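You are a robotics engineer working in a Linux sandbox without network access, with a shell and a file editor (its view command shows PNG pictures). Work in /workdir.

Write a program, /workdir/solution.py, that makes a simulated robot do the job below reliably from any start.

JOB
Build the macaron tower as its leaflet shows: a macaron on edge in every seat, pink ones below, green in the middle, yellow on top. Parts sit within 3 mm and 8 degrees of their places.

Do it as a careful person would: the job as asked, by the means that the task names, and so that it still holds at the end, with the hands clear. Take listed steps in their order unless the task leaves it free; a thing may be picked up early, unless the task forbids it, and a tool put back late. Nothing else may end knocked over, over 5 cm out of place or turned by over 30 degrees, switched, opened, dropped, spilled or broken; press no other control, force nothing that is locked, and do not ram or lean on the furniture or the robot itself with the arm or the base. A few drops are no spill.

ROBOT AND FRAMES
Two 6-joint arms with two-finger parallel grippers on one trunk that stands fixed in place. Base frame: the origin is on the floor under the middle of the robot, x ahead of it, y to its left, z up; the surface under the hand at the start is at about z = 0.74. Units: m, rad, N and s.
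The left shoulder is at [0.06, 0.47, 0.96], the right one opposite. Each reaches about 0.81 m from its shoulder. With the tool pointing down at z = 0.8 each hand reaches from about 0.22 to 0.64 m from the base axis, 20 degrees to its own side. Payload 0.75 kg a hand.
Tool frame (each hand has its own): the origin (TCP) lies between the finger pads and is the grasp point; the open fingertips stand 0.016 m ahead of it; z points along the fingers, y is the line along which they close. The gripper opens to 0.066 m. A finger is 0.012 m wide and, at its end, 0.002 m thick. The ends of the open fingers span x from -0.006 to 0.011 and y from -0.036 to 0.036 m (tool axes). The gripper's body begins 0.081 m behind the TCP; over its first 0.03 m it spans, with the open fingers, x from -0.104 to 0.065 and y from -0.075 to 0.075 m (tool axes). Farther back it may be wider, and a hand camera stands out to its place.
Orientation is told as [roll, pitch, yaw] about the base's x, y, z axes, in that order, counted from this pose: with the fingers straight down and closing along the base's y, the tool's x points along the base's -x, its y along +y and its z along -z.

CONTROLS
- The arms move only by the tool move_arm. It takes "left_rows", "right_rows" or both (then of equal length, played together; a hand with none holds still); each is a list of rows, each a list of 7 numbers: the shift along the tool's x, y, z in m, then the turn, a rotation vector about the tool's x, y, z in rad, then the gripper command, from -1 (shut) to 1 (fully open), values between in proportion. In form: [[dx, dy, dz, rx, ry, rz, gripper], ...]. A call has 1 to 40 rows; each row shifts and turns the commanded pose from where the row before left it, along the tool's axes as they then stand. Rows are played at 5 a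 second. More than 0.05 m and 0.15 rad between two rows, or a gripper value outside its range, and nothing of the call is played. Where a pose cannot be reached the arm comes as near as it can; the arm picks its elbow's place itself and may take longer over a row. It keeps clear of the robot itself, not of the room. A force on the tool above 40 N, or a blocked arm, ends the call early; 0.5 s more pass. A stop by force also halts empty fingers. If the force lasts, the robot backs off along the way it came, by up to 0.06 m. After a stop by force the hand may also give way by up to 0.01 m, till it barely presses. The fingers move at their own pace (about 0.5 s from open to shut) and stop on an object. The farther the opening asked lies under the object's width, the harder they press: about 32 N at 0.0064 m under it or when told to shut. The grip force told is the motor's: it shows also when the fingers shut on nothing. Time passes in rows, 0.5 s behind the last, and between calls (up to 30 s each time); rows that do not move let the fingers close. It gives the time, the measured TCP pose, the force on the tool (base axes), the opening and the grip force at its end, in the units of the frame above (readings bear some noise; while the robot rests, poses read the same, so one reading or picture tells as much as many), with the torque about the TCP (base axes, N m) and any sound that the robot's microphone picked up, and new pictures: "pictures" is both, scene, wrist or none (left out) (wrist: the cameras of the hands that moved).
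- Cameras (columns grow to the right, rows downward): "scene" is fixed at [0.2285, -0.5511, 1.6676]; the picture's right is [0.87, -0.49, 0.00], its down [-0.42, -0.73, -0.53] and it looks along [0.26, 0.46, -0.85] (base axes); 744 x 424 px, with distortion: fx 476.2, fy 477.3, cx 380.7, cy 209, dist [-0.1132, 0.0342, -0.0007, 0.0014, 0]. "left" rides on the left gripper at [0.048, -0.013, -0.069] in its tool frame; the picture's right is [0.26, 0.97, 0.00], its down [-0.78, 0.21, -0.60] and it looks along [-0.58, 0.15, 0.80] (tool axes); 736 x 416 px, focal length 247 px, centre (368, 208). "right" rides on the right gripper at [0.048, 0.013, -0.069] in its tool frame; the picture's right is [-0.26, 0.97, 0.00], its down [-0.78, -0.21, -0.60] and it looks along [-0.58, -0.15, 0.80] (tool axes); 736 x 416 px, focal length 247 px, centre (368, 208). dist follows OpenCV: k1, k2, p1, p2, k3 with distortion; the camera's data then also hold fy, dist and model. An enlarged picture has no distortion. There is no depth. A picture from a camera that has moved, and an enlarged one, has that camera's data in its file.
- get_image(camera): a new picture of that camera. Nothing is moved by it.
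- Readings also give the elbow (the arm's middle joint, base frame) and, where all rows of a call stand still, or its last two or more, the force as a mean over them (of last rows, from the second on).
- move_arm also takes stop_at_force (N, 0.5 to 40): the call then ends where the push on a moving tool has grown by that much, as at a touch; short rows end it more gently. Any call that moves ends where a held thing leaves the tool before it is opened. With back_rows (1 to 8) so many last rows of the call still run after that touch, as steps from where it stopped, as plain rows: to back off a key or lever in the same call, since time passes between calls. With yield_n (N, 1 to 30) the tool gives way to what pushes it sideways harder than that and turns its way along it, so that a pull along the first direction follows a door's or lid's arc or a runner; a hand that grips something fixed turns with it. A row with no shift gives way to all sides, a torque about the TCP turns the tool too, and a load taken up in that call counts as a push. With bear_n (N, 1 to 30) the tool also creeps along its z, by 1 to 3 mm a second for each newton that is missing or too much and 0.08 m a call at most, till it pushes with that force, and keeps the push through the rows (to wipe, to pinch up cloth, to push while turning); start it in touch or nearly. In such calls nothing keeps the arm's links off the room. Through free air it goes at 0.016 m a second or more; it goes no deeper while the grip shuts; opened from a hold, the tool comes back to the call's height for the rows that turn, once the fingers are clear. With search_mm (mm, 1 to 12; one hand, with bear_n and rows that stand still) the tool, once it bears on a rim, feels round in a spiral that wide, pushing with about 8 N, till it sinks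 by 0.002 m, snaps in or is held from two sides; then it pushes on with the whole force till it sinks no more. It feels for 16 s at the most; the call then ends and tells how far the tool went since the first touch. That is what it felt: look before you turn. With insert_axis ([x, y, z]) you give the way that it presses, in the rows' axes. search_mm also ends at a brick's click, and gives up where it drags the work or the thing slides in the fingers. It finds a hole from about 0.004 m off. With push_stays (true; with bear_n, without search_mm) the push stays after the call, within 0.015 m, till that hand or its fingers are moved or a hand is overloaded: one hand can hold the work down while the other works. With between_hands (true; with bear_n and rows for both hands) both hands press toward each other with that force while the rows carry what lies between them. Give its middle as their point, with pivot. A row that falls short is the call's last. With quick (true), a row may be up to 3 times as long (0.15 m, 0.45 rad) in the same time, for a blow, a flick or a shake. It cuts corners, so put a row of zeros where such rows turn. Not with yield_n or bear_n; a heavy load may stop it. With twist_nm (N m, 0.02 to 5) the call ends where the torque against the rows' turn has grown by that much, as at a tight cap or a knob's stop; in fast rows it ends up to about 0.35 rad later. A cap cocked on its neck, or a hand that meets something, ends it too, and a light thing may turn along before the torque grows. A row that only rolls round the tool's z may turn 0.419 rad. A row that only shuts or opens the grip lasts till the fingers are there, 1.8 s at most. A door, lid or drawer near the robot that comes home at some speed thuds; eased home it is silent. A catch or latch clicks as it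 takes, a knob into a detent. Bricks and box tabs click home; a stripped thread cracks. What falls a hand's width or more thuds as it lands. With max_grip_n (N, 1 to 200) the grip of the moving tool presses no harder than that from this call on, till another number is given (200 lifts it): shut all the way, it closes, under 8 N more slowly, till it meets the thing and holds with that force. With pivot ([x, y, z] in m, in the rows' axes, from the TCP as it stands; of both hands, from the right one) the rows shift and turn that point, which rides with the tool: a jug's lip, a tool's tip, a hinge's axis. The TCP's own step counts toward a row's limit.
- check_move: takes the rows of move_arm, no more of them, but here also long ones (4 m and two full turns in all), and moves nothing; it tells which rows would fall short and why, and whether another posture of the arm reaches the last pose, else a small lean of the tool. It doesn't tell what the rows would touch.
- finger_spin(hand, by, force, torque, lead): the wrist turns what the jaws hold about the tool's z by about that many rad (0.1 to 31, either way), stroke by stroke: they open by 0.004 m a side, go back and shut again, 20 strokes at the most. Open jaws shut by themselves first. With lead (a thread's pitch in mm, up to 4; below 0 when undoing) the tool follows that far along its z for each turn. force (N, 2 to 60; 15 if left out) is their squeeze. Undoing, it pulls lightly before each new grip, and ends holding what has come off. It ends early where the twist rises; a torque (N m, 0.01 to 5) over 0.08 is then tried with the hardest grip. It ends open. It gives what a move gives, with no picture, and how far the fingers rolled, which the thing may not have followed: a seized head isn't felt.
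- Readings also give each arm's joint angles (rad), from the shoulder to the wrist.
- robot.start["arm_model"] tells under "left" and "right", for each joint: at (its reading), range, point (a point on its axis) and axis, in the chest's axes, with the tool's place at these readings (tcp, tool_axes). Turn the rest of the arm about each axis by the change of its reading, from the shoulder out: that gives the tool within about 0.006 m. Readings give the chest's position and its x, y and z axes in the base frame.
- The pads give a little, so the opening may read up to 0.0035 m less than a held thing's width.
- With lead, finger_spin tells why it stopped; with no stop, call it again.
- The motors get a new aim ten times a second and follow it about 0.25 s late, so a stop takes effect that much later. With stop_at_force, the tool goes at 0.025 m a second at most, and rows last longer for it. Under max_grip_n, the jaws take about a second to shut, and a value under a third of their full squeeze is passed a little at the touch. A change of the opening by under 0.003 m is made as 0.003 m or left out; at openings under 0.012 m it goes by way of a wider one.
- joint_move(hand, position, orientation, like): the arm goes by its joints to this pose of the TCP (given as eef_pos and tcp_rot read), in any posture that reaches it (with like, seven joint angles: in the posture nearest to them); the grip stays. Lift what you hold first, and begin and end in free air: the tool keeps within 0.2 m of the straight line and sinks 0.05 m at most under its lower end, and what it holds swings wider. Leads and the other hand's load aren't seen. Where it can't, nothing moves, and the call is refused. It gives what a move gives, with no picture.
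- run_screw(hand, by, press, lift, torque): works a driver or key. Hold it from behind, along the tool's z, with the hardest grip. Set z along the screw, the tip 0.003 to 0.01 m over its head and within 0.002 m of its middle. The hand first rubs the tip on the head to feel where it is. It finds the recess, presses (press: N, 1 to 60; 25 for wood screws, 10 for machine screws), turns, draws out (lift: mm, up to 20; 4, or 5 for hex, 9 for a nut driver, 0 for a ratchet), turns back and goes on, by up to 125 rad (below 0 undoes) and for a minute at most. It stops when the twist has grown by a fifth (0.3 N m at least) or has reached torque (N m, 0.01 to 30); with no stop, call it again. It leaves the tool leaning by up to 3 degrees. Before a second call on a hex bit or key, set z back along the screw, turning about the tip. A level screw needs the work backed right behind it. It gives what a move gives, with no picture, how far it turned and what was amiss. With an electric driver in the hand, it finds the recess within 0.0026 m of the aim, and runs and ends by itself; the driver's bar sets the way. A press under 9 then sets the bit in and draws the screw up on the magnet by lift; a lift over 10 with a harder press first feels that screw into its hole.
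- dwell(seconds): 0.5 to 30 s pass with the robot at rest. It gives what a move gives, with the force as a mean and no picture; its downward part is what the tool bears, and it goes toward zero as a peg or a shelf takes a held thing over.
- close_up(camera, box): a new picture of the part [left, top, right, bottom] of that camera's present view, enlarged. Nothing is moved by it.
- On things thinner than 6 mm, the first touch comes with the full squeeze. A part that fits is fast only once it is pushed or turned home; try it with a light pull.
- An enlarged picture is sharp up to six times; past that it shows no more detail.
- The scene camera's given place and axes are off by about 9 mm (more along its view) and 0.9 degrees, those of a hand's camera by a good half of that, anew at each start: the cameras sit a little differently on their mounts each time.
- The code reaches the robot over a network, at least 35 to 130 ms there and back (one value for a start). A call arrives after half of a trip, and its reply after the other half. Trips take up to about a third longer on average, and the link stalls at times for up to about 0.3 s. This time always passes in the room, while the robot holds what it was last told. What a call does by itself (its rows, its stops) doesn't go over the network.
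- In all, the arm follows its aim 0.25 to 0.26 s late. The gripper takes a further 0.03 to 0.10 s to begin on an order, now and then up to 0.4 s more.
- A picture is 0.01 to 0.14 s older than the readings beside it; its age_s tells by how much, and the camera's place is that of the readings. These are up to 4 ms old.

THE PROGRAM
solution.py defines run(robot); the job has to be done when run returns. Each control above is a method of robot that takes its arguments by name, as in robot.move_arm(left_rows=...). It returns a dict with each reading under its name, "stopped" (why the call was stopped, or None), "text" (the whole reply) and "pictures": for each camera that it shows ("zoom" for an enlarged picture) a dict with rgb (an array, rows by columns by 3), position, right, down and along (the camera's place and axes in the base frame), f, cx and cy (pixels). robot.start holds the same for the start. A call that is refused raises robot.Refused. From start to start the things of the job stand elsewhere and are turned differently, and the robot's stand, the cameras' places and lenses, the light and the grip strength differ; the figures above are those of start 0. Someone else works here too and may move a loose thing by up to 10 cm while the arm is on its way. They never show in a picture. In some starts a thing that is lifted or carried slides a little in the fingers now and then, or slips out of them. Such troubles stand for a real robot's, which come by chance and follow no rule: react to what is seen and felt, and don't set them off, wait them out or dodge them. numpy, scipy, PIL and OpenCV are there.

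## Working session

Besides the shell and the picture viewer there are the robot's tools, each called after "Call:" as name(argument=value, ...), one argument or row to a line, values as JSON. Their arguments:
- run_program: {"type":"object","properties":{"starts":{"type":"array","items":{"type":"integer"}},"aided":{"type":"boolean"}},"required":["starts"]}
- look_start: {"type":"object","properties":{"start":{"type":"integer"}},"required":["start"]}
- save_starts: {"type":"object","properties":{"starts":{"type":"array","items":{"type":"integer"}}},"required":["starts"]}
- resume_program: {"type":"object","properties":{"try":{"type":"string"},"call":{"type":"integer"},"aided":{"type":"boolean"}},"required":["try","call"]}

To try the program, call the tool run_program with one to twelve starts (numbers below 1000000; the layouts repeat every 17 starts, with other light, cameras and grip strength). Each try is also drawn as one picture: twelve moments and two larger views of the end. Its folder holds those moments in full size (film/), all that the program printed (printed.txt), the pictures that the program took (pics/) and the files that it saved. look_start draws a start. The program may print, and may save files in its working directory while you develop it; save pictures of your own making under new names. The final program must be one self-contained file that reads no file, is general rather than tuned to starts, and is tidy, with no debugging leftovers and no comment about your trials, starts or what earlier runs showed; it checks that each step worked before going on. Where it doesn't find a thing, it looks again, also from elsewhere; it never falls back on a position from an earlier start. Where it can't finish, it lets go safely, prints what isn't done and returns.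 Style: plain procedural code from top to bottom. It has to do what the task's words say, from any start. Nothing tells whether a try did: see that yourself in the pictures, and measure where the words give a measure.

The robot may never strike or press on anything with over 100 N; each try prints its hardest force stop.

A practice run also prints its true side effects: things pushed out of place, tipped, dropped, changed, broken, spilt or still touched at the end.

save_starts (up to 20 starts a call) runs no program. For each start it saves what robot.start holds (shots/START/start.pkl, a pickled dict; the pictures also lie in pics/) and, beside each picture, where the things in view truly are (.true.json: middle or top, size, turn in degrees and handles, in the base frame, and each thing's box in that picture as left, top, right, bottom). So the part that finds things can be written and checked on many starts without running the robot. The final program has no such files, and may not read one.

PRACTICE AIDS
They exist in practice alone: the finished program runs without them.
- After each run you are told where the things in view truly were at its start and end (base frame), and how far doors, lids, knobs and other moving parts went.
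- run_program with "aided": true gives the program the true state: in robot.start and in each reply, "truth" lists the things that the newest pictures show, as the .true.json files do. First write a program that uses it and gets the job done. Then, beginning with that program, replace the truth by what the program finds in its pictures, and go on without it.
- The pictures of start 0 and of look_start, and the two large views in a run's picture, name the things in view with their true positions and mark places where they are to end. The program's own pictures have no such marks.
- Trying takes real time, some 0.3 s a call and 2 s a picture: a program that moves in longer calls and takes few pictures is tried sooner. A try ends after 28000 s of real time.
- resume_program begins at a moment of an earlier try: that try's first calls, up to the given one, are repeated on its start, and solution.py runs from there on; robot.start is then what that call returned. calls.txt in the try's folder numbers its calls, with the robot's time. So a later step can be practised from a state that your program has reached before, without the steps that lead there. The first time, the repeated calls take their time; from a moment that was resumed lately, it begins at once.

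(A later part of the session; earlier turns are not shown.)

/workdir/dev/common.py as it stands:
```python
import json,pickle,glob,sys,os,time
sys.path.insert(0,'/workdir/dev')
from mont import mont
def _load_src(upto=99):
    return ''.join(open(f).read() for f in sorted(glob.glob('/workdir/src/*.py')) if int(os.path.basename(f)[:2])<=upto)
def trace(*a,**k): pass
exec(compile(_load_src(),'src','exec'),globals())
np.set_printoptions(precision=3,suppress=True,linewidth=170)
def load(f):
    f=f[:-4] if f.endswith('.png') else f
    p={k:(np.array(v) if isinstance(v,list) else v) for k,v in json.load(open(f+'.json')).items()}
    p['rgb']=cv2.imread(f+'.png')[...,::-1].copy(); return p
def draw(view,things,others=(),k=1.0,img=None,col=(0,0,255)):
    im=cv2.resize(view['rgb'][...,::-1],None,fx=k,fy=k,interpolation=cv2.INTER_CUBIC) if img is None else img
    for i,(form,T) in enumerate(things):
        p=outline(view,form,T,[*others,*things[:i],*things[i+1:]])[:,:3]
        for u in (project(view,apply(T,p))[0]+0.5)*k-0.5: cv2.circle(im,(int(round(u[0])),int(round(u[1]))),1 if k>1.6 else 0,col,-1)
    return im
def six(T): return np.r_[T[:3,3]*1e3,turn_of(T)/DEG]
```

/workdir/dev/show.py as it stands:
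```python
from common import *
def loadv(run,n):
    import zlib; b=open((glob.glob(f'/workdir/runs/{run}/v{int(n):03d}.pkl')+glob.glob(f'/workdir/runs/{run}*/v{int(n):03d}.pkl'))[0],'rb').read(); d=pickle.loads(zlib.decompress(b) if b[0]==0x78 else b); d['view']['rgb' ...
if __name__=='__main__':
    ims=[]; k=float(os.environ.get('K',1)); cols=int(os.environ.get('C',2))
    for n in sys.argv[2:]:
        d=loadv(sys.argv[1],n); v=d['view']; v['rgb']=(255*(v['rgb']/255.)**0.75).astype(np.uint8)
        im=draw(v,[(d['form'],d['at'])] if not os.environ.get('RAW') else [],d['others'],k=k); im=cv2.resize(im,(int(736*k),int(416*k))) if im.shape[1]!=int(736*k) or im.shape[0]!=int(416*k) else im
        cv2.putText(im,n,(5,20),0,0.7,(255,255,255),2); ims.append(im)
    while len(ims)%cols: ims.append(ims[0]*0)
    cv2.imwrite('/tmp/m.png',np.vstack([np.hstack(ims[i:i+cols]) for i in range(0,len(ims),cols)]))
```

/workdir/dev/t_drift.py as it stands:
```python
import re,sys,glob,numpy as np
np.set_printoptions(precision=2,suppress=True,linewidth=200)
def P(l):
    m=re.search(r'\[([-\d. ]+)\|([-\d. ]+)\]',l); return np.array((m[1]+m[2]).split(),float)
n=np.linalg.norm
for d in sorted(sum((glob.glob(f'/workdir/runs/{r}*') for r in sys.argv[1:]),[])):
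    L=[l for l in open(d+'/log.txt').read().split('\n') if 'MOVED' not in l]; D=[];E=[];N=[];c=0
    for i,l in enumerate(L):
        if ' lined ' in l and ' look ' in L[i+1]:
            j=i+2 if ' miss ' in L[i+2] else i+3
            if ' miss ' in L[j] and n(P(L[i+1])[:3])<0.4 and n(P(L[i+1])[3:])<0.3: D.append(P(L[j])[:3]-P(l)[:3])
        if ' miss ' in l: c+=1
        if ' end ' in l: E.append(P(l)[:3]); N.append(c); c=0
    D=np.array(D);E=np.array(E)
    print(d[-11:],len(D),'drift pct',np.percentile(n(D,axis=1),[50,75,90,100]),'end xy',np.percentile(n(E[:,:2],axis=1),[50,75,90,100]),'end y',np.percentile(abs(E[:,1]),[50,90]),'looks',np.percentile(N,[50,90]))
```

Call:
run_program(
  starts=[33,34,35,36,37,38,39,40,41,42,43,44],
  aided=true,
)

```text
start 33: the program ran to its end; ended at 1490 s after 823 calls; force stops 0; side effects: none; picture: runs/031_start33/film.png
truly, at the start (base frame, m): tower base middle [0.57, 0.062, 0.78], turned -16.0 degrees; middle tier middle [0.687, 0.359, 0.774], turned 126.0 degrees; top tier middle [0.624, -0.223, 0.779], turned -109.0 degrees; macaron middle [0.396, 0.384, 0.768], turned 160.0 degrees; macaron middle [0.361, 0.286, 0.768], turned 161.0 degrees; macaron middle [0.422, 0.319, 0.768], turned 161.0 degrees; macaron middle [0.482, 0.353, 0.768], turned 160.0 degrees; macaron middle [0.465, 0.304, 0.768], turned 160.0 degrees; macaron middle [0.409, -0.231, 0.768], turned -179.0 degrees; macaron middle [0.455, -0.178, 0.768], turned -179.0 degrees; macaron middle [0.456, -0.282, 0.768], turned -179.0 degrees; macaron middle [0.502, -0.282, 0.768], turned -179.0 degrees; macaron middle [0.378, 0.335, 0.768], turned 160.0 degrees; macaron middle [0.404, 0.27, 0.768], turned 161.0 degrees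; macaron middle [0.448, 0.255, 0.768], turned 160.0 degrees; macaron middle [0.409, -0.179, 0.768], turned -179.0 degrees
truly, at the end (base frame, m): tower base middle [0.355, 0.011, 0.78], turned -20.0 degrees; middle tier middle [0.355, 0.011, 0.842], turned 101.0 degrees; top tier middle [0.355, 0.011, 0.903], turned -19.0 degrees; macaron middle [0.305, 0.07, 0.779], turned 112.0 degrees; macaron middle [0.355, 0.088, 0.779], turned 136.0 degrees; macaron middle [0.405, 0.07, 0.779], turned 24.0 degrees; macaron middle [0.432, 0.025, 0.779], turned 10.0 degrees; macaron middle [0.279, 0.024, 0.779], turned -177.0 degrees; macaron middle [0.382, -0.062, 0.778], turned -71.0 degrees; macaron middle [0.422, -0.028, 0.779], turned -42.0 degrees; macaron middle [0.329, -0.062, 0.778], turned -110.0 degrees; macaron middle [0.288, -0.028, 0.779], turned -164.0 degrees; macaron middle [0.345, 0.063, 0.834], turned 101.0 degrees; macaron middle [0.395, 0.046, 0.835], turned -6.0 degrees; macaron middle [0.304, 0.029, 0.835], turned -154.0 degrees; macaron middle [0.314, -0.024, 0.835], turned -113.0 degrees
The tower is built.
real 3464 s, cpu 456 s

start 34: the program ran to its end; ended at 1425 s after 816 calls; force stops 0; side effects: none; picture: runs/031_start34/film.png
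truly, at the start (base frame, m): tower base middle [0.624, -0.096, 0.78], turned 93.0 degrees; middle tier middle [0.73, 0.193, 0.774], turned -57.0 degrees; top tier middle [0.683, -0.309, 0.779], turned -111.0 degrees; macaron middle [0.441, 0.192, 0.768], turned -152.0 degrees; macaron middle [0.491, 0.1, 0.768], turned -152.0 degrees; macaron middle [0.506, 0.168, 0.768], turned -152.0 degrees; macaron middle [0.522, 0.236, 0.768], turned -151.0 degrees; macaron middle [0.547, 0.19, 0.768], turned -151.0 degrees; macaron middle [0.443, -0.386, 0.768], turned -143.0 degrees; macaron middle [0.449, -0.317, 0.768], turned -143.0 degrees; macaron middle [0.511, -0.4, 0.768], turned -143.0 degrees; macaron middle [0.548, -0.373, 0.768], turned -143.0 degrees; macaron middle [0.466, 0.146, 0.768], turned -152.0 degrees; macaron middle [0.531, 0.122, 0.768], turned -152.0 degrees; macaron middle [0.571, 0.144, 0.768], turned -152.0 degrees; macaron middle [0.412, -0.344, 0.768], turned -143.0 degrees
truly, at the end (base frame, m): tower base middle [0.351, -0.011, 0.78], turned 95.0 degrees; middle tier middle [0.351, -0.011, 0.842], turned -26.0 degrees; top tier middle [0.351, -0.01, 0.903], turned -26.0 degrees; macaron middle [0.306, 0.053, 0.778], turned 125.0 degrees; macaron middle [0.358, 0.066, 0.778], turned 85.0 degrees; macaron middle [0.406, 0.044, 0.779], turned 14.0 degrees; macaron middle [0.428, -0.004, 0.779], turned -33.0 degrees; macaron middle [0.276, 0.01, 0.778], turned 165.0 degrees; macaron middle [0.37, -0.086, 0.778], turned -75.0 degrees; macaron middle [0.414, -0.055, 0.778], turned -35.0 degrees; macaron middle [0.318, -0.081, 0.778], turned -117.0 degrees; macaron middle [0.28, -0.043, 0.778], turned -148.0 degrees; macaron middle [0.347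, 0.043, 0.834], turned 94.0 degrees; macaron middle [0.395, 0.019, 0.834], turned -28.0 degrees; macaron middle [0.303, 0.013, 0.834], turned -144.0 degrees; macaron middle [0.306, -0.041, 0.834], turned -146.0 degrees
The tower is built.
real 3295 s, cpu 387 s

start 35: the program ran to its end; ended at 1429 s after 849 calls; force stops 0; side effects: none; picture: runs/031_start35/film.png
truly, at the start (base frame, m): tower base middle [0.379, -0.075, 0.78], turned 71.0 degrees; middle tier middle [0.718, 0.164, 0.774], turned -72.0 degrees; top tier middle [0.673, -0.334, 0.779], turned -107.0 degrees; macaron middle [0.46, 0.226, 0.768], turned -166.0 degrees; macaron middle [0.484, 0.125, 0.768], turned -167.0 degrees; macaron middle [0.517, 0.186, 0.768], turned -166.0 degrees; macaron middle [0.549, 0.247, 0.768], turned -166.0 degrees; macaron middle [0.562, 0.197, 0.768], turned -166.0 degrees; macaron middle [0.465, -0.367, 0.768], turned -176.0 degrees; macaron middle [0.507, -0.312, 0.768], turned -176.0 degrees; macaron middle [0.514, -0.416, 0.768], turned -176.0 degrees; macaron middle [0.56, -0.413, 0.768], turned -176.0 degrees; macaron middle [0.472, 0.175, 0.768], turned -166.0 degrees; macaron middle [0.529, 0.135, 0.768], turned -166.0 degrees; macaron middle [0.574, 0.146, 0.768], turned -166.0 degrees; macaron middle [0.461, -0.315, 0.768], turned -176.0 degrees
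truly, at the end (base frame, m): tower base middle [0.35, -0.019, 0.78], turned 69.0 degrees; middle tier middle [0.35, -0.02, 0.842], turned -51.0 degrees; top tier middle [0.35, -0.021, 0.903], turned -51.0 degrees; macaron middle [0.39, 0.047, 0.778], turned 59.0 degrees; macaron middle [0.338, 0.058, 0.779], turned 99.0 degrees; macaron middle [0.291, 0.033, 0.779], turned 139.0 degrees; macaron middle [0.273, -0.017, 0.779], turned 166.0 degrees; macaron middle [0.424, 0.005, 0.779], turned -13.0 degrees; macaron middle [0.335, -0.095, 0.778], turned -101.0 degrees; macaron middle [0.29, -0.068, 0.779], turned -167.0 degrees; macaron middle [0.387, -0.087, 0.779], turned -75.0 degrees; macaron middle [0.422, -0.047, 0.779], turned -70.0 degrees; macaron middle [0.37, 0.03, 0.834], turned 69.0 degrees; macaron middle [0.317, 0.022, 0.835], turned 177.0 degrees; macaron middle [0.403, -0.012, 0.835], turned -59.0 degrees; macaron middle [0.331, -0.07, 0.835], turned -170.0 degrees
The tower is built.
real 3291 s, cpu 404 s

start 36: the program ran to its end; ended at 1324 s after 750 calls; force stops 0; side effects: none; picture: runs/031_start36/film.png
truly, at the start (base frame, m): tower base middle [0.364, -0.013, 0.78], turned -103.0 degrees; middle tier middle [0.694, 0.295, 0.774], turned 144.0 degrees; top tier middle [0.637, -0.168, 0.779], turned -116.0 degrees; macaron middle [0.383, 0.292, 0.768], turned -178.0 degrees; macaron middle [0.386, 0.188, 0.768], turned -179.0 degrees; macaron middle [0.43, 0.242, 0.768], turned -178.0 degrees; macaron middle [0.475, 0.295, 0.768], turned -178.0 degrees; macaron middle [0.476, 0.243, 0.768], turned -178.0 degrees; macaron middle [0.413, -0.266, 0.768], turned 168.0 degrees; macaron middle [0.469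, -0.225, 0.768], turned 168.0 degrees; macaron middle [0.448, -0.327, 0.768], turned 168.0 degrees; macaron middle [0.493, -0.336, 0.768], turned 168.0 degrees; macaron middle [0.384, 0.24, 0.768], turned -178.0 degrees; macaron middle [0.432, 0.19, 0.768], turned -178.0 degrees; macaron middle [0.478, 0.191, 0.768], turned -178.0 degrees; macaron middle [0.424, -0.215, 0.768], turned 168.0 degrees
truly, at the end (base frame, m): tower base middle [0.364, -0.013, 0.78], turned -103.0 degrees; middle tier middle [0.365, -0.013, 0.842], turned 137.0 degrees; top tier middle [0.365, -0.013, 0.903], turned -103.0 degrees; macaron middle [0.318, 0.049, 0.779], turned 110.0 degrees; macaron middle [0.368, 0.065, 0.779], turned 87.0 degrees; macaron middle [0.417, 0.044, 0.779], turned 57.0 degrees; macaron middle [0.441, -0.003, 0.779], turned -22.0 degrees; macaron middle [0.289, 0.004, 0.779], turned -173.0 degrees; macaron middle [0.387, -0.087, 0.779], turned -81.0 degrees; macaron middle [0.43, -0.055, 0.779], turned -46.0 degrees; macaron middle [0.334, -0.084, 0.778], turned -111.0 degrees; macaron middle [0.295, -0.048, 0.779], turned -171.0 degrees; macaron middle [0.377, 0.039, 0.835], turned 40.0 degrees; macaron middle [0.325, 0.023, 0.834], turned 137.0 degrees; macaron middle [0.416, 0.003, 0.834], turned -43.0 degrees; macaron middle [0.353, -0.065, 0.834], turned -103.0 degrees
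The tower is built.
real 3211 s, cpu 348 s

start 37: the program ran to its end; ended at 1360 s after 801 calls; force stops 0; side effects: none; picture: runs/031_start37/film.png
truly, at the start (base frame, m): tower base middle [0.512, -0.006, 0.78], turned -116.0 degrees; middle tier middle [0.744, 0.269, 0.774], turned -1.0 degrees; top tier middle [0.647, -0.24, 0.779], turned -102.0 degrees; macaron middle [0.422, 0.313, 0.768], turned 175.0 degrees; macaron middle [0.413, 0.21, 0.768], turned 175.0 degrees; macaron middle [0.463, 0.257, 0.768], turned 175.0 degrees; macaron middle [0.514, 0.305, 0.768], turned 175.0 degrees; macaron middle [0.509, 0.253, 0.768], turned 175.0 degrees; macaron middle [0.435, -0.268, 0.768], turned 170.0 degrees; macaron middle [0.49, -0.225, 0.768], turned 170.0 degrees; macaron middle [0.472, -0.327, 0.768], turned 170.0 degrees; macaron middle [0.517, -0.335, 0.768], turned 170.0 degrees; macaron middle [0.418, 0.262, 0.768], turned 175.0 degrees; macaron middle [0.459, 0.206, 0.768], turned 175.0 degrees; macaron middle [0.504, 0.201, 0.768], turned 175.0 degrees; macaron middle [0.445, -0.217, 0.768], turned 170.0 degrees
truly, at the end (base frame, m): tower base middle [0.353, -0.008, 0.78], turned -120.0 degrees; middle tier middle [0.353, -0.008, 0.842], turned 0.0 degrees; top tier middle [0.353, -0.008, 0.903], turned -120.0 degrees; macaron middle [0.379, 0.065, 0.779], turned 39.0 degrees; macaron middle [0.326, 0.065, 0.778], turned 110.0 degrees; macaron middle [0.285, 0.03, 0.778], turned 151.0 degrees; macaron middle [0.276, -0.022, 0.778], turned -170.0 degrees; macaron middle [0.42, 0.031, 0.779], turned 54.0 degrees; macaron middle [0.353, -0.086, 0.778], turned -90.0 degrees; macaron middle [0.303, -0.068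, 0.779], turned 175.0 degrees; macaron middle [0.403, -0.067, 0.778], turned -50.0 degrees; macaron middle [0.429, -0.021, 0.778], turned -17.0 degrees; macaron middle [0.326, 0.038, 0.834], turned 120.0 degrees; macaron middle [0.38, 0.039, 0.835], turned 13.0 degrees; macaron middle [0.3, -0.009, 0.834], turned -179.0 degrees; macaron middle [0.38, -0.054, 0.835], turned -42.0 degrees
The tower is built.
real 3103 s, cpu 367 s

start 38: the program ran to its end; ended at 428 s after 198 calls; force stops 0; side effects: none; picture: runs/031_start38/film.png
truly, at the start (base frame, m): tower base middle [0.535, 0.028, 0.78], turned 102.0 degrees; middle tier middle [0.739, 0.259, 0.774], turned 90.0 degrees; top tier middle [0.616, -0.228, 0.779], turned -131.0 degrees; macaron middle [0.384, 0.33, 0.768], turned 169.0 degrees; macaron middle [0.364, 0.228, 0.768], turned 169.0 degrees; macaron middle [0.419, 0.271, 0.768], turned 169.0 degrees; macaron middle [0.474, 0.313, 0.768], turned 169.0 degrees; macaron middle [0.464, 0.262, 0.768], turned 169.0 degrees; macaron middle [0.392, -0.273, 0.768], turned -170.0 degrees; macaron middle [0.428, -0.214, 0.768], turned -170.0 degrees; macaron middle [0.446, -0.316, 0.768], turned -170.0 degrees; macaron middle [0.491, -0.309, 0.768], turned -170.0 degrees; macaron middle [0.374, 0.279, 0.768], turned 169.0 degrees; macaron middle [0.41, 0.22, 0.768], turned 169.0 degrees; macaron middle [0.455, 0.211, 0.768], turned 169.0 degrees; macaron middle [0.383, -0.222, 0.768], turned -170.0 degrees
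truly, at the end (base frame, m): tower base middle [0.342, 0.005, 0.78], turned 109.0 degrees; middle tier middle [0.739, 0.259, 0.774], turned 90.0 degrees; top tier middle [0.616, -0.228, 0.779], turned -131.0 degrees; macaron middle [0.384, 0.33, 0.768], turned 169.0 degrees; macaron middle [0.364, 0.228, 0.768], turned 169.0 degrees; macaron middle [0.419, 0.271, 0.768], turned 169.0 degrees; macaron middle [0.474, 0.313, 0.768], turned 169.0 degrees; macaron middle [0.464, 0.262, 0.768], turned 169.0 degrees; macaron middle [0.392, -0.273, 0.768], turned -170.0 degrees; macaron middle [0.428, -0.214, 0.768], turned -170.0 degrees; macaron middle [0.446, -0.316, 0.768], turned -170.0 degrees; macaron middle [0.491, -0.309, 0.768], turned -170.0 degrees; macaron middle [0.374, 0.279, 0.768], turned 169.0 degrees; macaron middle [0.41, 0.22, 0.768], turned 169.0 degrees; macaron middle [0.455, 0.211, 0.768], turned 169.0 degrees; macaron middle [0.383, -0.222, 0.768], turned -170.0 degrees
Not done: the pink macarons, the middle tier, the green macarons, the top tier, the yellow macarons.
real 1282 s, cpu 215 s

start 39: the program ran to its end; ended at 1335 s after 773 calls; force stops 0; side effects: none; picture: runs/031_start39/film.png
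truly, at the start (base frame, m): tower base middle [0.422, 0.065, 0.78], turned 63.0 degrees; middle tier middle [0.758, 0.362, 0.774], turned -45.0 degrees; top tier middle [0.661, -0.202, 0.779], turned 88.0 degrees; macaron middle [0.493, 0.401, 0.768], turned 176.0 degrees; macaron middle [0.486, 0.297, 0.768], turned 176.0 degrees; macaron middle [0.535, 0.346, 0.768], turned 176.0 degrees; macaron middle [0.585, 0.395, 0.768], turned 176.0 degrees; macaron middle [0.581, 0.343, 0.768], turned 176.0 degrees; macaron middle [0.464, -0.233, 0.768], turned 175.0 degrees; macaron middle [0.514, -0.185, 0.768], turned 175.0 degrees; macaron middle [0.505, -0.288, 0.768], turned 175.0 degrees; macaron middle [0.551, -0.292, 0.768], turned 175.0 degrees; macaron middle [0.489, 0.349, 0.768], turned 176.0 degrees; macaron middle [0.532, 0.294, 0.768], turned 176.0 degrees; macaron middle [0.578, 0.291, 0.768], turned 176.0 degrees; macaron middle [0.468, -0.181, 0.768], turned 175.0 degrees
truly, at the end (base frame, m): tower base middle [0.353, 0.016, 0.78], turned 60.0 degrees; middle tier middle [0.354, 0.015, 0.842], turned -60.0 degrees; top tier middle [0.354, 0.015, 0.903], turned 179.0 degrees; macaron middle [0.403, 0.075, 0.779], turned 2.0 degrees; macaron middle [0.353, 0.093, 0.779], turned 67.0 degrees; macaron middle [0.303, 0.075, 0.779], turned 147.0 degrees; macaron middle [0.277, 0.029, 0.778], turned 170.0 degrees; macaron middle [0.429, 0.029, 0.778], turned 4.0 degrees; macaron middle [0.326, -0.057, 0.778], turned -114.0 degrees; macaron middle [0.286, -0.023, 0.779], turned -138.0 degrees; macaron middle [0.379, -0.057, 0.779], turned -89.0 degrees; macaron middle [0.42, -0.023, 0.778], turned -29.0 degrees; macaron middle [0.38, 0.062, 0.834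], turned 60.0 degrees; macaron middle [0.327, 0.062, 0.835], turned 109.0 degrees; macaron middle [0.407, 0.015, 0.835], turned -29.0 degrees; macaron middle [0.327, -0.031, 0.834], turned -120.0 degrees
The tower is built.
real 3090 s, cpu 348 s

start 40: the program ran to its end; ended at 1462 s after 837 calls; force stops 0; side effects: none; picture: runs/031_start40/film.png
truly, at the start (base frame, m): tower base middle [0.556, -0.035, 0.78], turned 112.0 degrees; middle tier middle [0.775, 0.236, 0.774], turned -98.0 degrees; top tier middle [0.684, -0.322, 0.779], turned 69.0 degrees; macaron middle [0.454, 0.29, 0.768], turned 180.0 degrees; macaron middle [0.454, 0.186, 0.768], turned 180.0 degrees; macaron middle [0.5, 0.238, 0.768], turned 180.0 degrees; macaron middle [0.546, 0.29, 0.768], turned 180.0 degrees; macaron middle [0.546, 0.238, 0.768], turned 180.0 degrees; macaron middle [0.407, -0.287, 0.768], turned 158.0 degrees; macaron middle [0.469, -0.256, 0.768], turned 158.0 degrees; macaron middle [0.43, -0.352, 0.768], turned 158.0 degrees; macaron middle [0.473, -0.369, 0.768], turned 158.0 degrees; macaron middle [0.454, 0.238, 0.768], turned 180.0 degrees; macaron middle [0.5, 0.186, 0.768], turned 180.0 degrees; macaron middle [0.546, 0.186, 0.768], turned 180.0 degrees; macaron middle [0.426, -0.239, 0.768], turned 158.0 degrees
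truly, at the end (base frame, m): tower base middle [0.343, 0.0, 0.78], turned 115.0 degrees; middle tier middle [0.343, 0.0, 0.842], turned -126.0 degrees; top tier middle [0.344, 0.0, 0.903], turned 114.0 degrees; macaron middle [0.376, 0.07, 0.778], turned 66.0 degrees; macaron middle [0.323, 0.075, 0.779], turned 113.0 degrees; macaron middle [0.28, 0.045, 0.778], turned 149.0 degrees; macaron middle [0.266, -0.006, 0.779], turned -160.0 degrees; macaron middle [0.413, 0.033, 0.779], turned 52.0 degrees; macaron middle [0.335, -0.077, 0.779], turned -104.0 degrees; macaron middle [0.288, -0.054, 0.778], turned -135.0 degrees; macaron middle [0.387, -0.064, 0.779], turned -26.0 degrees; macaron middle [0.417, -0.021, 0.779], turned -30.0 degrees; macaron middle [0.321, 0.049, 0.834], turned 114.0 degrees; macaron middle [0.375, 0.043, 0.835], turned 17.0 degrees; macaron middle [0.29, 0.005, 0.834], turned -125.0 degrees; macaron middle [0.312, -0.043, 0.834], turned -126.0 degrees
The tower is built.
real 3353 s, cpu 437 s

start 41: the program ran to its end; ended at 1390 s after 742 calls; force stops 0; side effects: none; picture: runs/031_start41/film.png
truly, at the start (base frame, m): tower base middle [0.414, -0.11, 0.78], turned 168.0 degrees; middle tier middle [0.699, 0.169, 0.774], turned -66.0 degrees; top tier middle [0.68, -0.373, 0.779], turned 78.0 degrees; macaron middle [0.462, 0.228, 0.768], turned 179.0 degrees; macaron middle [0.46, 0.124, 0.768], turned 179.0 degrees; macaron middle [0.507, 0.175, 0.768], turned 179.0 degrees; macaron middle [0.554, 0.226, 0.768], turned 179.0 degrees; macaron middle [0.553, 0.174, 0.768], turned 179.0 degrees; macaron middle [0.397, -0.346, 0.768], turned -176.0 degrees; macaron middle [0.439, -0.29, 0.768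], turned -176.0 degrees; macaron middle [0.447, -0.394, 0.768], turned -176.0 degrees; macaron middle [0.493, -0.391, 0.768], turned -176.0 degrees; macaron middle [0.461, 0.176, 0.768], turned 179.0 degrees; macaron middle [0.506, 0.123, 0.768], turned 179.0 degrees; macaron middle [0.552, 0.122, 0.768], turned 179.0 degrees; macaron middle [0.394, -0.294, 0.768], turned -176.0 degrees
truly, at the end (base frame, m): tower base middle [0.34, -0.007, 0.78], turned 170.0 degrees; middle tier middle [0.34, -0.007, 0.842], turned 170.0 degrees; top tier middle [0.34, -0.007, 0.903], turned 50.0 degrees; macaron middle [0.301, 0.06, 0.778], turned 115.0 degrees; macaron middle [0.353, 0.069, 0.778], turned 84.0 degrees; macaron middle [0.4, 0.043, 0.779], turned 12.0 degrees; macaron middle [0.418, -0.007, 0.779], turned 15.0 degrees; macaron middle [0.267, 0.019, 0.779], turned 129.0 degrees; macaron middle [0.354, -0.084, 0.778], turned -81.0 degrees; macaron middle [0.4, -0.057, 0.778], turned -40.0 degrees; macaron middle [0.302, -0.075, 0.778], turned -122.0 degrees; macaron middle [0.268, -0.034, 0.778], turned -160.0 degrees; macaron middle [0.321, 0.043, 0.835], turned 63.0 degrees; macaron middle [0.374, 0.034, 0.834], turned 50.0 degrees; macaron middle [0.287, 0.002, 0.834], turned 162.0 degrees; macaron middle [0.358, -0.057, 0.834], turned -70.0 degrees
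The tower is built.
real 3327 s, cpu 458 s

start 42: the program ran to its end; ended at 1447 s after 809 calls; force stops 0; side effects: none; picture: runs/031_start42/film.png
truly, at the start (base frame, m): tower base middle [0.371, -0.058, 0.78], turned -94.0 degrees; middle tier middle [0.707, 0.233, 0.774], turned -84.0 degrees; top tier middle [0.613, -0.268, 0.779], turned -127.0 degrees; macaron middle [0.401, 0.29, 0.768], turned 162.0 degrees; macaron middle [0.369, 0.191, 0.768], turned 162.0 degrees; macaron middle [0.429, 0.226, 0.768], turned 162.0 degrees; macaron middle [0.489, 0.262, 0.768], turned 162.0 degrees; macaron middle [0.473, 0.212, 0.768], turned 162.0 degrees; macaron middle [0.36, -0.333, 0.768], turned -149.0 degrees; macaron middle [0.373, -0.264, 0.768], turned -149.0 degrees; macaron middle [0.426, -0.354, 0.768], turned -149.0 degrees; macaron middle [0.466, -0.331, 0.768], turned -149.0 degrees; macaron middle [0.385, 0.24, 0.768], turned 162.0 degrees; macaron middle [0.413, 0.177, 0.768], turned 162.0 degrees; macaron middle [0.457, 0.163, 0.768], turned 162.0 degrees; macaron middle [0.334, -0.288, 0.768], turned -149.0 degrees
truly, at the end (base frame, m): tower base middle [0.348, -0.013, 0.78], turned -93.0 degrees; middle tier middle [0.348, -0.013, 0.842], turned 145.0 degrees; top tier middle [0.347, -0.013, 0.903], turned -92.0 degrees; macaron middle [0.391, 0.052, 0.779], turned 65.0 degrees; macaron middle [0.339, 0.064, 0.778], turned 97.0 degrees; macaron middle [0.291, 0.04, 0.779], turned 137.0 degrees; macaron middle [0.27, -0.009, 0.778], turned 177.0 degrees; macaron middle [0.422, 0.009, 0.779], turned -34.0 degrees; macaron middle [0.33, -0.089, 0.778], turned -103.0 degrees; macaron middle [0.285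, -0.059, 0.778], turned -143.0 degrees; macaron middle [0.382, -0.083, 0.779], turned -85.0 degrees; macaron middle [0.419, -0.044, 0.779], turned -15.0 degrees; macaron middle [0.352, 0.04, 0.835], turned 50.0 degrees; macaron middle [0.304, 0.018, 0.834], turned 145.0 degrees; macaron middle [0.396, 0.01, 0.834], turned 19.0 degrees; macaron middle [0.299, -0.036, 0.834], turned -93.0 degrees
The tower is built.
real 3304 s, cpu 409 s

start 43: the program ran to its end; ended at 1507 s after 841 calls; force stops 0; side effects: none; picture: runs/031_start43/film.png
truly, at the start (base frame, m): tower base middle [0.606, 0.098, 0.78], turned 168.0 degrees; middle tier middle [0.758, 0.41, 0.774], turned -95.0 degrees; top tier middle [0.663, -0.217, 0.779], turned -7.0 degrees; macaron middle [0.483, 0.384, 0.768], turned -178.0 degrees; macaron middle [0.486, 0.28, 0.768], turned -178.0 degrees; macaron middle [0.53, 0.334, 0.768], turned -178.0 degrees; macaron middle [0.575, 0.387, 0.768], turned -178.0 degrees; macaron middle [0.576, 0.335, 0.768], turned -178.0 degrees; macaron middle [0.38, -0.138, 0.768], turned 176.0 degrees; macaron middle [0.43, -0.09, 0.768], turned 176.0 degrees; macaron middle [0.422, -0.194, 0.768], turned 176.0 degrees; macaron middle [0.468, -0.197, 0.768], turned 176.0 degrees; macaron middle [0.484, 0.332, 0.768], turned -178.0 degrees; macaron middle [0.532, 0.282, 0.768], turned -178.0 degrees; macaron middle [0.578, 0.283, 0.768], turned -178.0 degrees; macaron middle [0.384, -0.086, 0.768], turned 176.0 degrees
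truly, at the end (base frame, m): tower base middle [0.348, 0.07, 0.78], turned 178.0 degrees; middle tier middle [0.349, 0.071, 0.842], turned -61.0 degrees; top tier middle [0.349, 0.07, 0.903], turned 59.0 degrees; macaron middle [0.3, 0.131, 0.778], turned 136.0 degrees; macaron middle [0.351, 0.148, 0.779], turned 75.0 degrees; macaron middle [0.4, 0.128, 0.779], turned 71.0 degrees; macaron middle [0.425, 0.082, 0.779], turned -9.0 degrees; macaron middle [0.273, 0.086, 0.778], turned 168.0 degrees; macaron middle [0.28, 0.034, 0.778], turned -152.0 degrees; macaron middle [0.323, 0.117, 0.834], turned 119.0 degrees; macaron middle [0.376, 0.116, 0.834], turned 59.0 degrees; macaron middle [0.295, 0.072, 0.835], turned 141.0 degrees; macaron middle [0.402, 0.07, 0.835], turned 68.0 degrees; macaron middle [0.321, 0.025, 0.834], turned -121.0 degrees; macaron middle [0.349, 0.102, 0.89], turned 89.0 degrees; macaron middle [0.32, 0.055, 0.891], turned 176.0 degrees
The tower is built.
real 3366 s, cpu 396 s

start 44: the program ran to its end; ended at 1374 s after 788 calls; force stops 0; side effects: none; picture: runs/031_start44/film.png
truly, at the start (base frame, m): tower base middle [0.477, 0.12, 0.78], turned 102.0 degrees; middle tier middle [0.794, 0.4, 0.774], turned 94.0 degrees; top tier middle [0.653, -0.143, 0.779], turned -88.0 degrees; macaron middle [0.399, 0.398, 0.768], turned -159.0 degrees; macaron middle [0.436, 0.301, 0.768], turned -159.0 degrees; macaron middle [0.46, 0.366, 0.768], turned -159.0 degrees; macaron middle [0.484, 0.431, 0.768], turned -159.0 degrees; macaron middle [0.503, 0.383, 0.768], turned -159.0 degrees; macaron middle [0.415, -0.164, 0.768], turned -171.0 degrees; macaron middle [0.453, -0.106, 0.768], turned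 -171.0 degrees; macaron middle [0.468, -0.209, 0.768], turned -171.0 degrees; macaron middle [0.514, -0.202, 0.768], turned -172.0 degrees; macaron middle [0.418, 0.349, 0.768], turned -159.0 degrees; macaron middle [0.479, 0.317, 0.768], turned -159.0 degrees; macaron middle [0.522, 0.334, 0.768], turned -159.0 degrees; macaron middle [0.407, -0.113, 0.768], turned -171.0 degrees
truly, at the end (base frame, m): tower base middle [0.342, 0.041, 0.78], turned 99.0 degrees; middle tier middle [0.343, 0.041, 0.842], turned -21.0 degrees; top tier middle [0.343, 0.04, 0.903], turned -21.0 degrees; macaron middle [0.294, 0.101, 0.779], turned 96.0 degrees; macaron middle [0.344, 0.119, 0.779], turned 89.0 degrees; macaron middle [0.393, 0.099, 0.779], turned 38.0 degrees; macaron middle [0.266, 0.056, 0.779], turned 155.0 degrees; macaron middle [0.419, 0.053, 0.779], turned -7.0 degrees; macaron middle [0.368, -0.032, 0.778], turned -71.0 degrees; macaron middle [0.275, 0.003, 0.778], turned -147.0 degrees; macaron middle [0.315, -0.032, 0.778], turned -111.0 degrees; macaron middle [0.409, 0.001, 0.779], turned -50.0 degrees; macaron middle [0.334, 0.093, 0.834], turned 99.0 degrees; macaron middle [0.384, 0.075, 0.835], turned -8.0 degrees; macaron middle [0.292, 0.059, 0.835], turned 110.0 degrees; macaron middle [0.351, -0.012, 0.835], turned -34.0 degrees
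The tower is built.
real 3110 s, cpu 384 s
```

```bash
cd /workdir; cp -r src bak/src_031; sed -n '/=====/,$p' runs/031_start38/log.txt | cut -c1-170 | grep -v "look\|patches" | head -90
```

```text
  56  137s ===== pink 9 9 0 
  56  137s plan left 0 0.8392 
  59  152s TAKE FAILED 
  62  157s ===== pink 9 8 1 
  62  157s LOST [0.388 0.285 0.921] 
   true tower base [0.342, 0.005, 0.78] 109.0 0
   true middle tier [0.739, 0.259, 0.774] 90.0 0
   true top tier [0.616, -0.228, 0.779] -131.0 0
   TRUE macarons 13 []
  68  162s STRAY? [0.364 0.227 0.768] [0.17  0.985 0.014] [0.001 0.007] 0.8538 0.3173 v019
  68  162s seated rack 0 [0.0 0.3 0.7 | 0.8 0.0 0.2] 0.3 0.9429 0.8475 v020
  68  162s ===== pink 9 9 1 
  68  162s plan left 0 0.8405 
  71  176s TAKE FAILED 
  74  182s ===== pink 9 8 2 
  74  182s LOST [0.391 0.284 0.918] 
   true tower base [0.342, 0.005, 0.78] 109.0 0
   true middle tier [0.739, 0.259, 0.774] 90.0 0
   true top tier [0.616, -0.228, 0.779] -131.0 0
   TRUE macarons 13 []
  80  187s STRAY? [0.364 0.227 0.768] [0.171 0.985 0.018] [0.001 0.008] 0.8536 0.3251 v026
  80  187s seated rack 0 [0.1 0.2 0.9 | 1.0 0.0 0.3] 0.4 0.8913 0.8471 v027
  80  187s ===== pink 9 9 2 
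  80  187s plan left 0 0.8399 
  83  201s TAKE FAILED 
  86  206s ===== pink 9 8 3 
  86  206s LOST [0.39  0.285 0.918] 
   true tower base [0.342, 0.005, 0.78] 109.0 0
   true middle tier [0.739, 0.259, 0.774] 90.0 0
   true top tier [0.616, -0.228, 0.779] -131.0 0
   TRUE macarons 13 []
  92  212s STRAY? [0.364 0.227 0.768] [0.173 0.985 0.015] [0.001 0.008] 0.8626 0.33 v033
  92  212s seated rack 0 [0.1 0.2 0.9 | 0.8 -0.0 0.2] 0.5 0.941 0.8517 v034
  92  212s ===== pink 9 9 3 
  92  212s plan left 0 0.8399 
  95  225s TAKE FAILED 
  98  230s ===== pink 9 8 4 
  98  230s LOST [0.392 0.286 0.916] 
   true tower base [0.342, 0.005, 0.78] 109.0 0
   true middle tier [0.739, 0.259, 0.774] 90.0 0
   true top tier [0.616, -0.228, 0.779] -131.0 0
   TRUE macarons 13 []
 104  236s STRAY? [0.365 0.227 0.768] [0.169 0.985 0.015] [0.001 0.008] 0.8479 0.3158 v040
 104  236s seated rack 0 [-0.0 0.3 0.9 | 0.8 -0.0 0.3] 0.4 0.944 0.8475 v041
 104  236s ===== pink 9 9 4 
 104  236s plan left 0 0.8399 
 107  249s TAKE FAILED 
 110  254s ===== pink 9 8 5 
 110  254s LOST [0.391 0.287 0.918] 
   true tower base [0.342, 0.005, 0.78] 109.0 0
   true middle tier [0.739, 0.259, 0.774] 90.0 0
   true top tier [0.616, -0.228, 0.779] -131.0 0
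   TRUE macarons 13 []
 116  260s STRAY? [0.365 0.227 0.768] [0.17  0.985 0.016] [0.001 0.008] 0.8442 0.3118 v047
 116  260s seated rack 0 [0.1 0.3 0.7 | 0.9 0.0 0.2] 0.4 0.9415 0.8361 v048
 116  260s ===== pink 9 9 5 
 116  260s plan left 0 0.8391 
 119  275s TAKE FAILED 
 122  281s ===== pink 9 8 6 
 122  281s LOST [0.391 0.284 0.917] 
   true tower base [0.342, 0.005, 0.78] 109.0 0
   true middle tier [0.739, 0.259, 0.774] 90.0 0
   true top tier [0.616, -0.228, 0.779] -131.0 0
   TRUE macarons 13 []
 128  286s STRAY? [0.365 0.227 0.768] [0.17  0.985 0.016] [0.001 0.007] 0.8471 0.3191 v054
 128  286s seated rack 0 [0.1 0.3 0.7 | 0.9 0.0 0.2] 0.4 0.946 0.8475 v055
 128  286s ===== pink 9 9 6 
 128  286s plan left 0 0.8403 
 131  301s TAKE FAILED 
 134  306s ===== pink 9 8 7 
 134  306s LOST [0.392 0.286 0.918] 
   true tower base [0.342, 0.005, 0.78] 109.0 0
   true middle tier [0.739, 0.259, 0.774] 90.0 0
   true top tier [0.616, -0.228, 0.779] -131.0 0
   TRUE macarons 13 []
 140  312s STRAY? [0.364 0.227 0.769] [0.169 0.986 0.013] [0.001 0.008] 0.8429 0.3331 v061
 140  312s seated rack 0 [0.0 0.3 0.9 | 0.8 -0.0 0.3] 0.4 0.9429 0.8436 v062
 140  312s ===== pink 9 9 7 
 140  312s plan left 0 0.8406 
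 143  326s TAKE FAILED 
 146  331s ===== pink 9 8 8 
 146  331s LOST [0.389 0.286 0.917] 
   true tower base [0.342, 0.005, 0.78] 109.0 0
   true middle tier [0.739, 0.259, 0.774] 90.0 0
   true top tier [0.616, -0.228, 0.779] -131.0 0
   TRUE macarons 13 []
 152  336s STRAY? [0.365 0.227 0.768] [0.171 0.985 0.015] [0.001 0.007] 0.8509 0.3105 v068
 152  336s seated rack 0 [-0.0 0.2 0.8 | 0.9 -0.0 0.2] 0.3 0.9374 0.8445 v069
 152  336s ===== pink 9 9 8 
 152  336s plan left 0 0.8396 
```

```bash
cd /workdir && for s in 33 34 35 36 37 39 40 41 42 43 44; do echo "== $s"; grep -h "BADLY\|BLOCKED\|FAILED\|LOST\|!!!\|refused" runs/031_start$s/log.txt | cut -c1-150; grep -h "MOVED" runs/031_start$s/log.txt | grep -v "tier \[0.[67].*-> \[0.[34]\|0.8[3-9].* -> \|0.9.* -> " | cut -c1-140;  tail -n 3 runs/031_start$s/log.txt | head -1 | cut -c1-260; done; cd dev; python3 t_drift.py 031
```

```text
== 33
 750 1334s TAKE FAILED 
  45      MOVED tower base [0.57, 0.062, 0.78] -16.0 -> [0.411, 0.028, 0.78] -20.0 0
  46      MOVED tower base [0.411, 0.028, 0.78] -20.0 -> [0.362, 0.014, 0.78] -20.0 0
  47      MOVED tower base [0.362, 0.014, 0.78] -20.0 -> [0.355, 0.011, 0.78] -20.0 0
   TRUE macarons 14 ['b 0.6/80', 'b 0.9/80', 'b 1.0/80', 'b 1.0/80', 'b 1.2/80', 'b 1.2/80', 'b 1.2/80', 'b 1.5/80', 'b 1.5/80', 'm 0.8/80', 'm 0.9/80', 'm 1.4/80', 'm 1.5/80', 'm 1.6/80']
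== 34
  43  121s !!! stopped in row 22 (right hand): the held thing left the tool; the commanded pose is now the measured one ['stopped in row 22 (right han
  42      MOVED tower base [0.623, -0.096, 0.78] 93.0 -> [0.462, -0.065, 0.78] 96.0 0
  43      MOVED tower base [0.462, -0.065, 0.78] 96.0 -> [0.388, -0.037, 0.78] 94.0 0
  64      MOVED tower base [0.388, -0.037, 0.78] 94.0 -> [0.355, -0.014, 0.78] 95.0 0
  65      MOVED tower base [0.355, -0.014, 0.78] 95.0 -> [0.351, -0.011, 0.78] 95.0 0
   TRUE macarons 14 ['b 0.6/80', 'b 0.8/80', 'b 1.2/80', 'b 1.2/80', 'b 1.2/80', 'b 1.3/80', 'b 1.3/80', 'b 1.6/80', 'b 1.7/80', 'm 0.6/80', 'm 0.7/80', 'm 1.1/80', 'm 1.3/80', 'm 1.6/80']
== 35
 490  815s BLOCKED [1.6 0.7 -3.7 | -0.3 0.4 0.2] 
  55      MOVED tower base [0.379, -0.075, 0.78] 71.0 -> [0.355, -0.024, 0.78] 69.0 0
  56      MOVED tower base [0.355, -0.024, 0.78] 69.0 -> [0.35, -0.019, 0.78] 69.0 0
   TRUE macarons 13 ['b 0.7/80', 'b 0.7/80', 'b 1.1/80', 'b 1.2/80', 'b 1.3/80', 'b 1.3/80', 'b 1.4/80', 'b 1.6/80', 'b 1.6/80', 'm 1.1/80', 'm 1.1/80', 'm 1.1/80', 'm 1.4/80']
== 36
   TRUE macarons 13 ['b 0.5/80', 'b 0.7/80', 'b 0.9/80', 'b 1.0/80', 'b 1.1/80', 'b 1.2/80', 'b 1.4/80', 'b 1.5/80', 'b 1.6/80', 'm 1.2/80', 'm 1.2/80', 'm 1.2/80', 'm 1.2/80']
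== 37
  42      MOVED tower base [0.512, -0.005, 0.78] -116.0 -> [0.356, -0.009, 0.78] -120.0 0
 392      MOVED middle tier [0.741, 0.272, 0.783] -1.0 -> [0.745, 0.271, 0.816] -1.0 1
   TRUE macarons 13 ['b 0.6/80', 'b 0.7/80', 'b 0.7/80', 'b 0.9/80', 'b 1.0/80', 'b 1.2/80', 'b 1.3/80', 'b 1.4/80', 'b 1.5/80', 'm 0.6/80', 'm 1.3/80', 'm 1.3/80', 'm 1.8/80']
== 39
  43      MOVED tower base [0.422, 0.065, 0.78] 63.0 -> [0.36, 0.02, 0.78] 60.0 0
  44      MOVED tower base [0.36, 0.02, 0.78] 60.0 -> [0.353, 0.016, 0.78] 60.0 0
   TRUE macarons 15 ['b 0.9/80', 'b 1.0/80', 'b 1.1/80', 'b 1.2/80', 'b 1.2/80', 'b 1.2/80', 'b 1.5/80', 'b 1.5/80', 'b 1.5/80', 'm 0.6/80', 'm 0.7/80', 'm 1.3/80', 'm 1.3/80', 'm 1.5/80', 't 1.6/80']
== 40
  49      MOVED tower base [0.555, -0.035, 0.78] 112.0 -> [0.383, -0.01, 0.78] 114.0 0
  50      MOVED tower base [0.383, -0.01, 0.78] 114.0 -> [0.348, -0.002, 0.78] 114.0 0
  51      MOVED tower base [0.348, -0.002, 0.78] 114.0 -> [0.343, 0.0, 0.78] 115.0 0
 405      MOVED middle tier [0.777, 0.236, 0.774] -98.0 -> [0.733, 0.244, 0.776] -99.0 1
   TRUE macarons 14 ['b 0.9/80', 'b 1.1/80', 'b 1.2/80', 'b 1.2/80', 'b 1.4/80', 'b 1.5/80', 'b 1.6/80', 'b 1.7/80', 'b 1.9/80', 'm 0.9/80', 'm 0.9/80', 'm 1.2/80', 'm 1.4/80', 'm 1.5/80']
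== 41
  38      MOVED tower base [0.413, -0.109, 0.78] 168.0 -> [0.345, -0.011, 0.78] 170.0 0
  39      MOVED tower base [0.345, -0.011, 0.78] 170.0 -> [0.34, -0.007, 0.78] 170.0 0
   TRUE macarons 13 ['b 0.6/80', 'b 0.6/80', 'b 0.7/80', 'b 0.7/80', 'b 1.1/80', 'b 1.2/80', 'b 1.4/80', 'b 1.5/80', 'b 1.8/80', 'm 0.9/80', 'm 1.3/80', 'm 1.3/80', 'm 1.4/80']
== 42
  42      MOVED tower base [0.371, -0.058, 0.78] -94.0 -> [0.353, -0.018, 0.78] -94.0 0
  43      MOVED tower base [0.353, -0.018, 0.78] -94.0 -> [0.348, -0.013, 0.78] -93.0 0
 399      MOVED middle tier [0.705, 0.231, 0.784] -84.0 -> [0.709, 0.23, 0.817] -84.0 1
   TRUE macarons 14 ['b 0.7/80', 'b 0.7/80', 'b 0.8/80', 'b 0.9/80', 'b 1.2/80', 'b 1.3/80', 'b 1.4/80', 'b 1.4/80', 'b 1.7/80', 'm 0.6/80', 'm 0.8/80', 'm 1.4/80', 'm 1.4/80', 'm 1.5/80']
== 43
 721 1289s BLOCKED [1.1 -2.2 -5.1 | 1.0 0.3 -0.3] 
 732 1304s BLOCKED [0.1 -1.8 -5.1 | 0.7 0.2 -0.1] 
 734 1305s PUT FAILED 0.0406 [365.4 51.0 934.6 | -163.8 41.7 2.8] 
  49      MOVED tower base [0.606, 0.098, 0.78] 168.0 -> [0.435, 0.084, 0.78] 178.0 0
  50      MOVED tower base [0.435, 0.084, 0.78] 178.0 -> [0.351, 0.072, 0.78] 178.0 0
   TRUE macarons 15 ['b 0.6/80', 'b 0.7/80', 'b 1.0/80', 'b 1.3/80', 'b 1.6/80', 'b 1.6/80', 'b 1.8/80', 'b 1.8/80', 'm 0.7/80', 'm 0.8/80', 'm 1.5/80', 'm 1.7/80', 'm 2.0/80', 't 0.9/80', 't 1.1/80']
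== 44
  50      MOVED tower base [0.477, 0.12, 0.78] 102.0 -> [0.346, 0.043, 0.78] 99.0 0
  51      MOVED tower base [0.346, 0.043, 0.78] 99.0 -> [0.342, 0.041, 0.78] 99.0 0
 375      MOVED middle tier [0.794, 0.4, 0.774] 94.0 -> [0.751, 0.403, 0.775] 94.0 1
   TRUE macarons 13 ['b 0.6/80', 'b 0.7/80', 'b 0.9/80', 'b 1.1/80', 'b 1.3/80', 'b 1.3/80', 'b 1.4/80', 'b 1.7/80', 'b 1.7/80', 'm 1.1/80', 'm 1.4/80', 'm 1.6/80', 'm 1.9/80']
031_start33 27 drift pct [0.24 0.37 0.44 1.31] end xy [0.91 1.43 2.03 2.8 ] end y [0.5  1.02] looks [3. 4.]
031_start34 24 drift pct [0.22 0.32 0.37 0.44] end xy [0.84 1.21 1.5  1.93] end y [0.4  1.02] looks [3. 4.]
031_start35 25 drift pct [0.24 0.3  0.44 2.01] end xy [0.91 1.43 1.85 3.26] end y [0.5 1.3] looks [3. 4.]
031_start36 22 drift pct [0.3  0.37 0.42 0.51] end xy [0.71 1.   1.25 3.47] end y [0.5  0.93] looks [3.  3.3]
031_start37 28 drift pct [0.29 0.38 0.47 2.83] end xy [0.63 1.   1.21 2.15] end y [0.5  0.82] looks [3. 4.]Traceback (most recent call last):
  File "/workdir/dev/t_drift.py", line 15, in <module>
    print(d[-11:],len(D),'drift pct',np.percentile(n(D,axis=1),[50,75,90,100]),'end xy',np.percentile(n(E[:,:2],axis=1),[50,75,90,100]),'end y',np.percentile(abs(E[:,1]),[50,90]),'looks',np.percentile(N,[50,90]))
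                                                   ~^^^^^^^^^^
    return sqrt(add.reduce(s, axis=axis, keepdims=keepdims))
                ~~~~~~~~~~^^^^^^^^^^^^^^^^^^^^^^^^^^^^^^^^^
numpy.exceptions.AxisError: axis 1 is out of bounds for array of dimension 1
```

```bash
cd /workdir && sed -n '/=====/,$p' runs/031_start38/log.txt | cut -c1-170 | head -24; grep -n -B8 "TAKE FAILED" runs/031_start33/log.txt | cut -c1-170; cd dev; python3 show.py 031_start38 14 15 19 20
```

```text
  56  137s ===== pink 9 9 0 
  56  137s plan left 0 0.8392 
  59  152s look rack [-0.2 1.8 0.6 | -0.0 0.1 -0.1] 0.8367 v014
  59  152s TAKE FAILED 
  62  157s look rack [0.7 0.4 1.3 | 0.6 -0.0 0.0] 0.8164 v015
  62  157s ===== pink 9 8 1 
  62  157s LOST [0.388 0.285 0.921] 
   true tower base [0.342, 0.005, 0.78] 109.0 0
   true middle tier [0.739, 0.259, 0.774] 90.0 0
   true top tier [0.616, -0.228, 0.779] -131.0 0
   TRUE macarons 13 []
  67  162s look base [3.1 -0.4 -0.6 | -0.1 -0.2 0.1] 0.654 v016
  67  162s look rack [-0.5 3.2 1.9 | 0.9 0.3 0.0] 0.8109 v017
  67  162s patches v018
  68  162s STRAY? [0.364 0.227 0.768] [0.17  0.985 0.014] [0.001 0.007] 0.8538 0.3173 v019
  68  162s seated rack 0 [0.0 0.3 0.7 | 0.8 0.0 0.2] 0.3 0.9429 0.8475 v020
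  68  162s ===== pink 9 9 1 
  68  162s plan left 0 0.8405 
  71  176s look rack [-1.5 2.0 0.4 | 0.1 0.1 -0.1] 0.8279 v021
  71  176s TAKE FAILED 
  74  182s look rack [0.6 0.8 1.3 | 0.7 0.0 0.1] 0.8339 v022
  74  182s ===== pink 9 8 2 
  74  182s LOST [0.391 0.284 0.918] 
   true tower base [0.342, 0.005, 0.78] 109.0 0
537- 740 1304s end [0.5 0.9 1.8 | -0.1 0.2 -0.1] 
538- 744 1308s look top tier [-0.2 -0.2 -0.0 | -0.1 -0.0 0.0] 0.696 v237
539- 744 1308s seated top tier 1 [-0.1 -1.4 -1.3 | 0.3 -0.0 -0.2] 0.9 1 0.6843 v238
540- 744 1308s ===== yellow 2 2 0 
541- 744 1308s plan left 7 1.415 
542- 748 1324s look rack [0.5 8.9 -3.3 | 1.8 -0.9 0.1] 0.7024 v239
543- 748 1324s miss [-11.8 1.3 -214.0 | 1.0 -1.6 -0.3] 
544- 750 1334s look rack [-4.6 -53.5 3.7 | -8.6 -0.3 -0.6] 0.5247 v240
545: 750 1334s TAKE FAILED 
```

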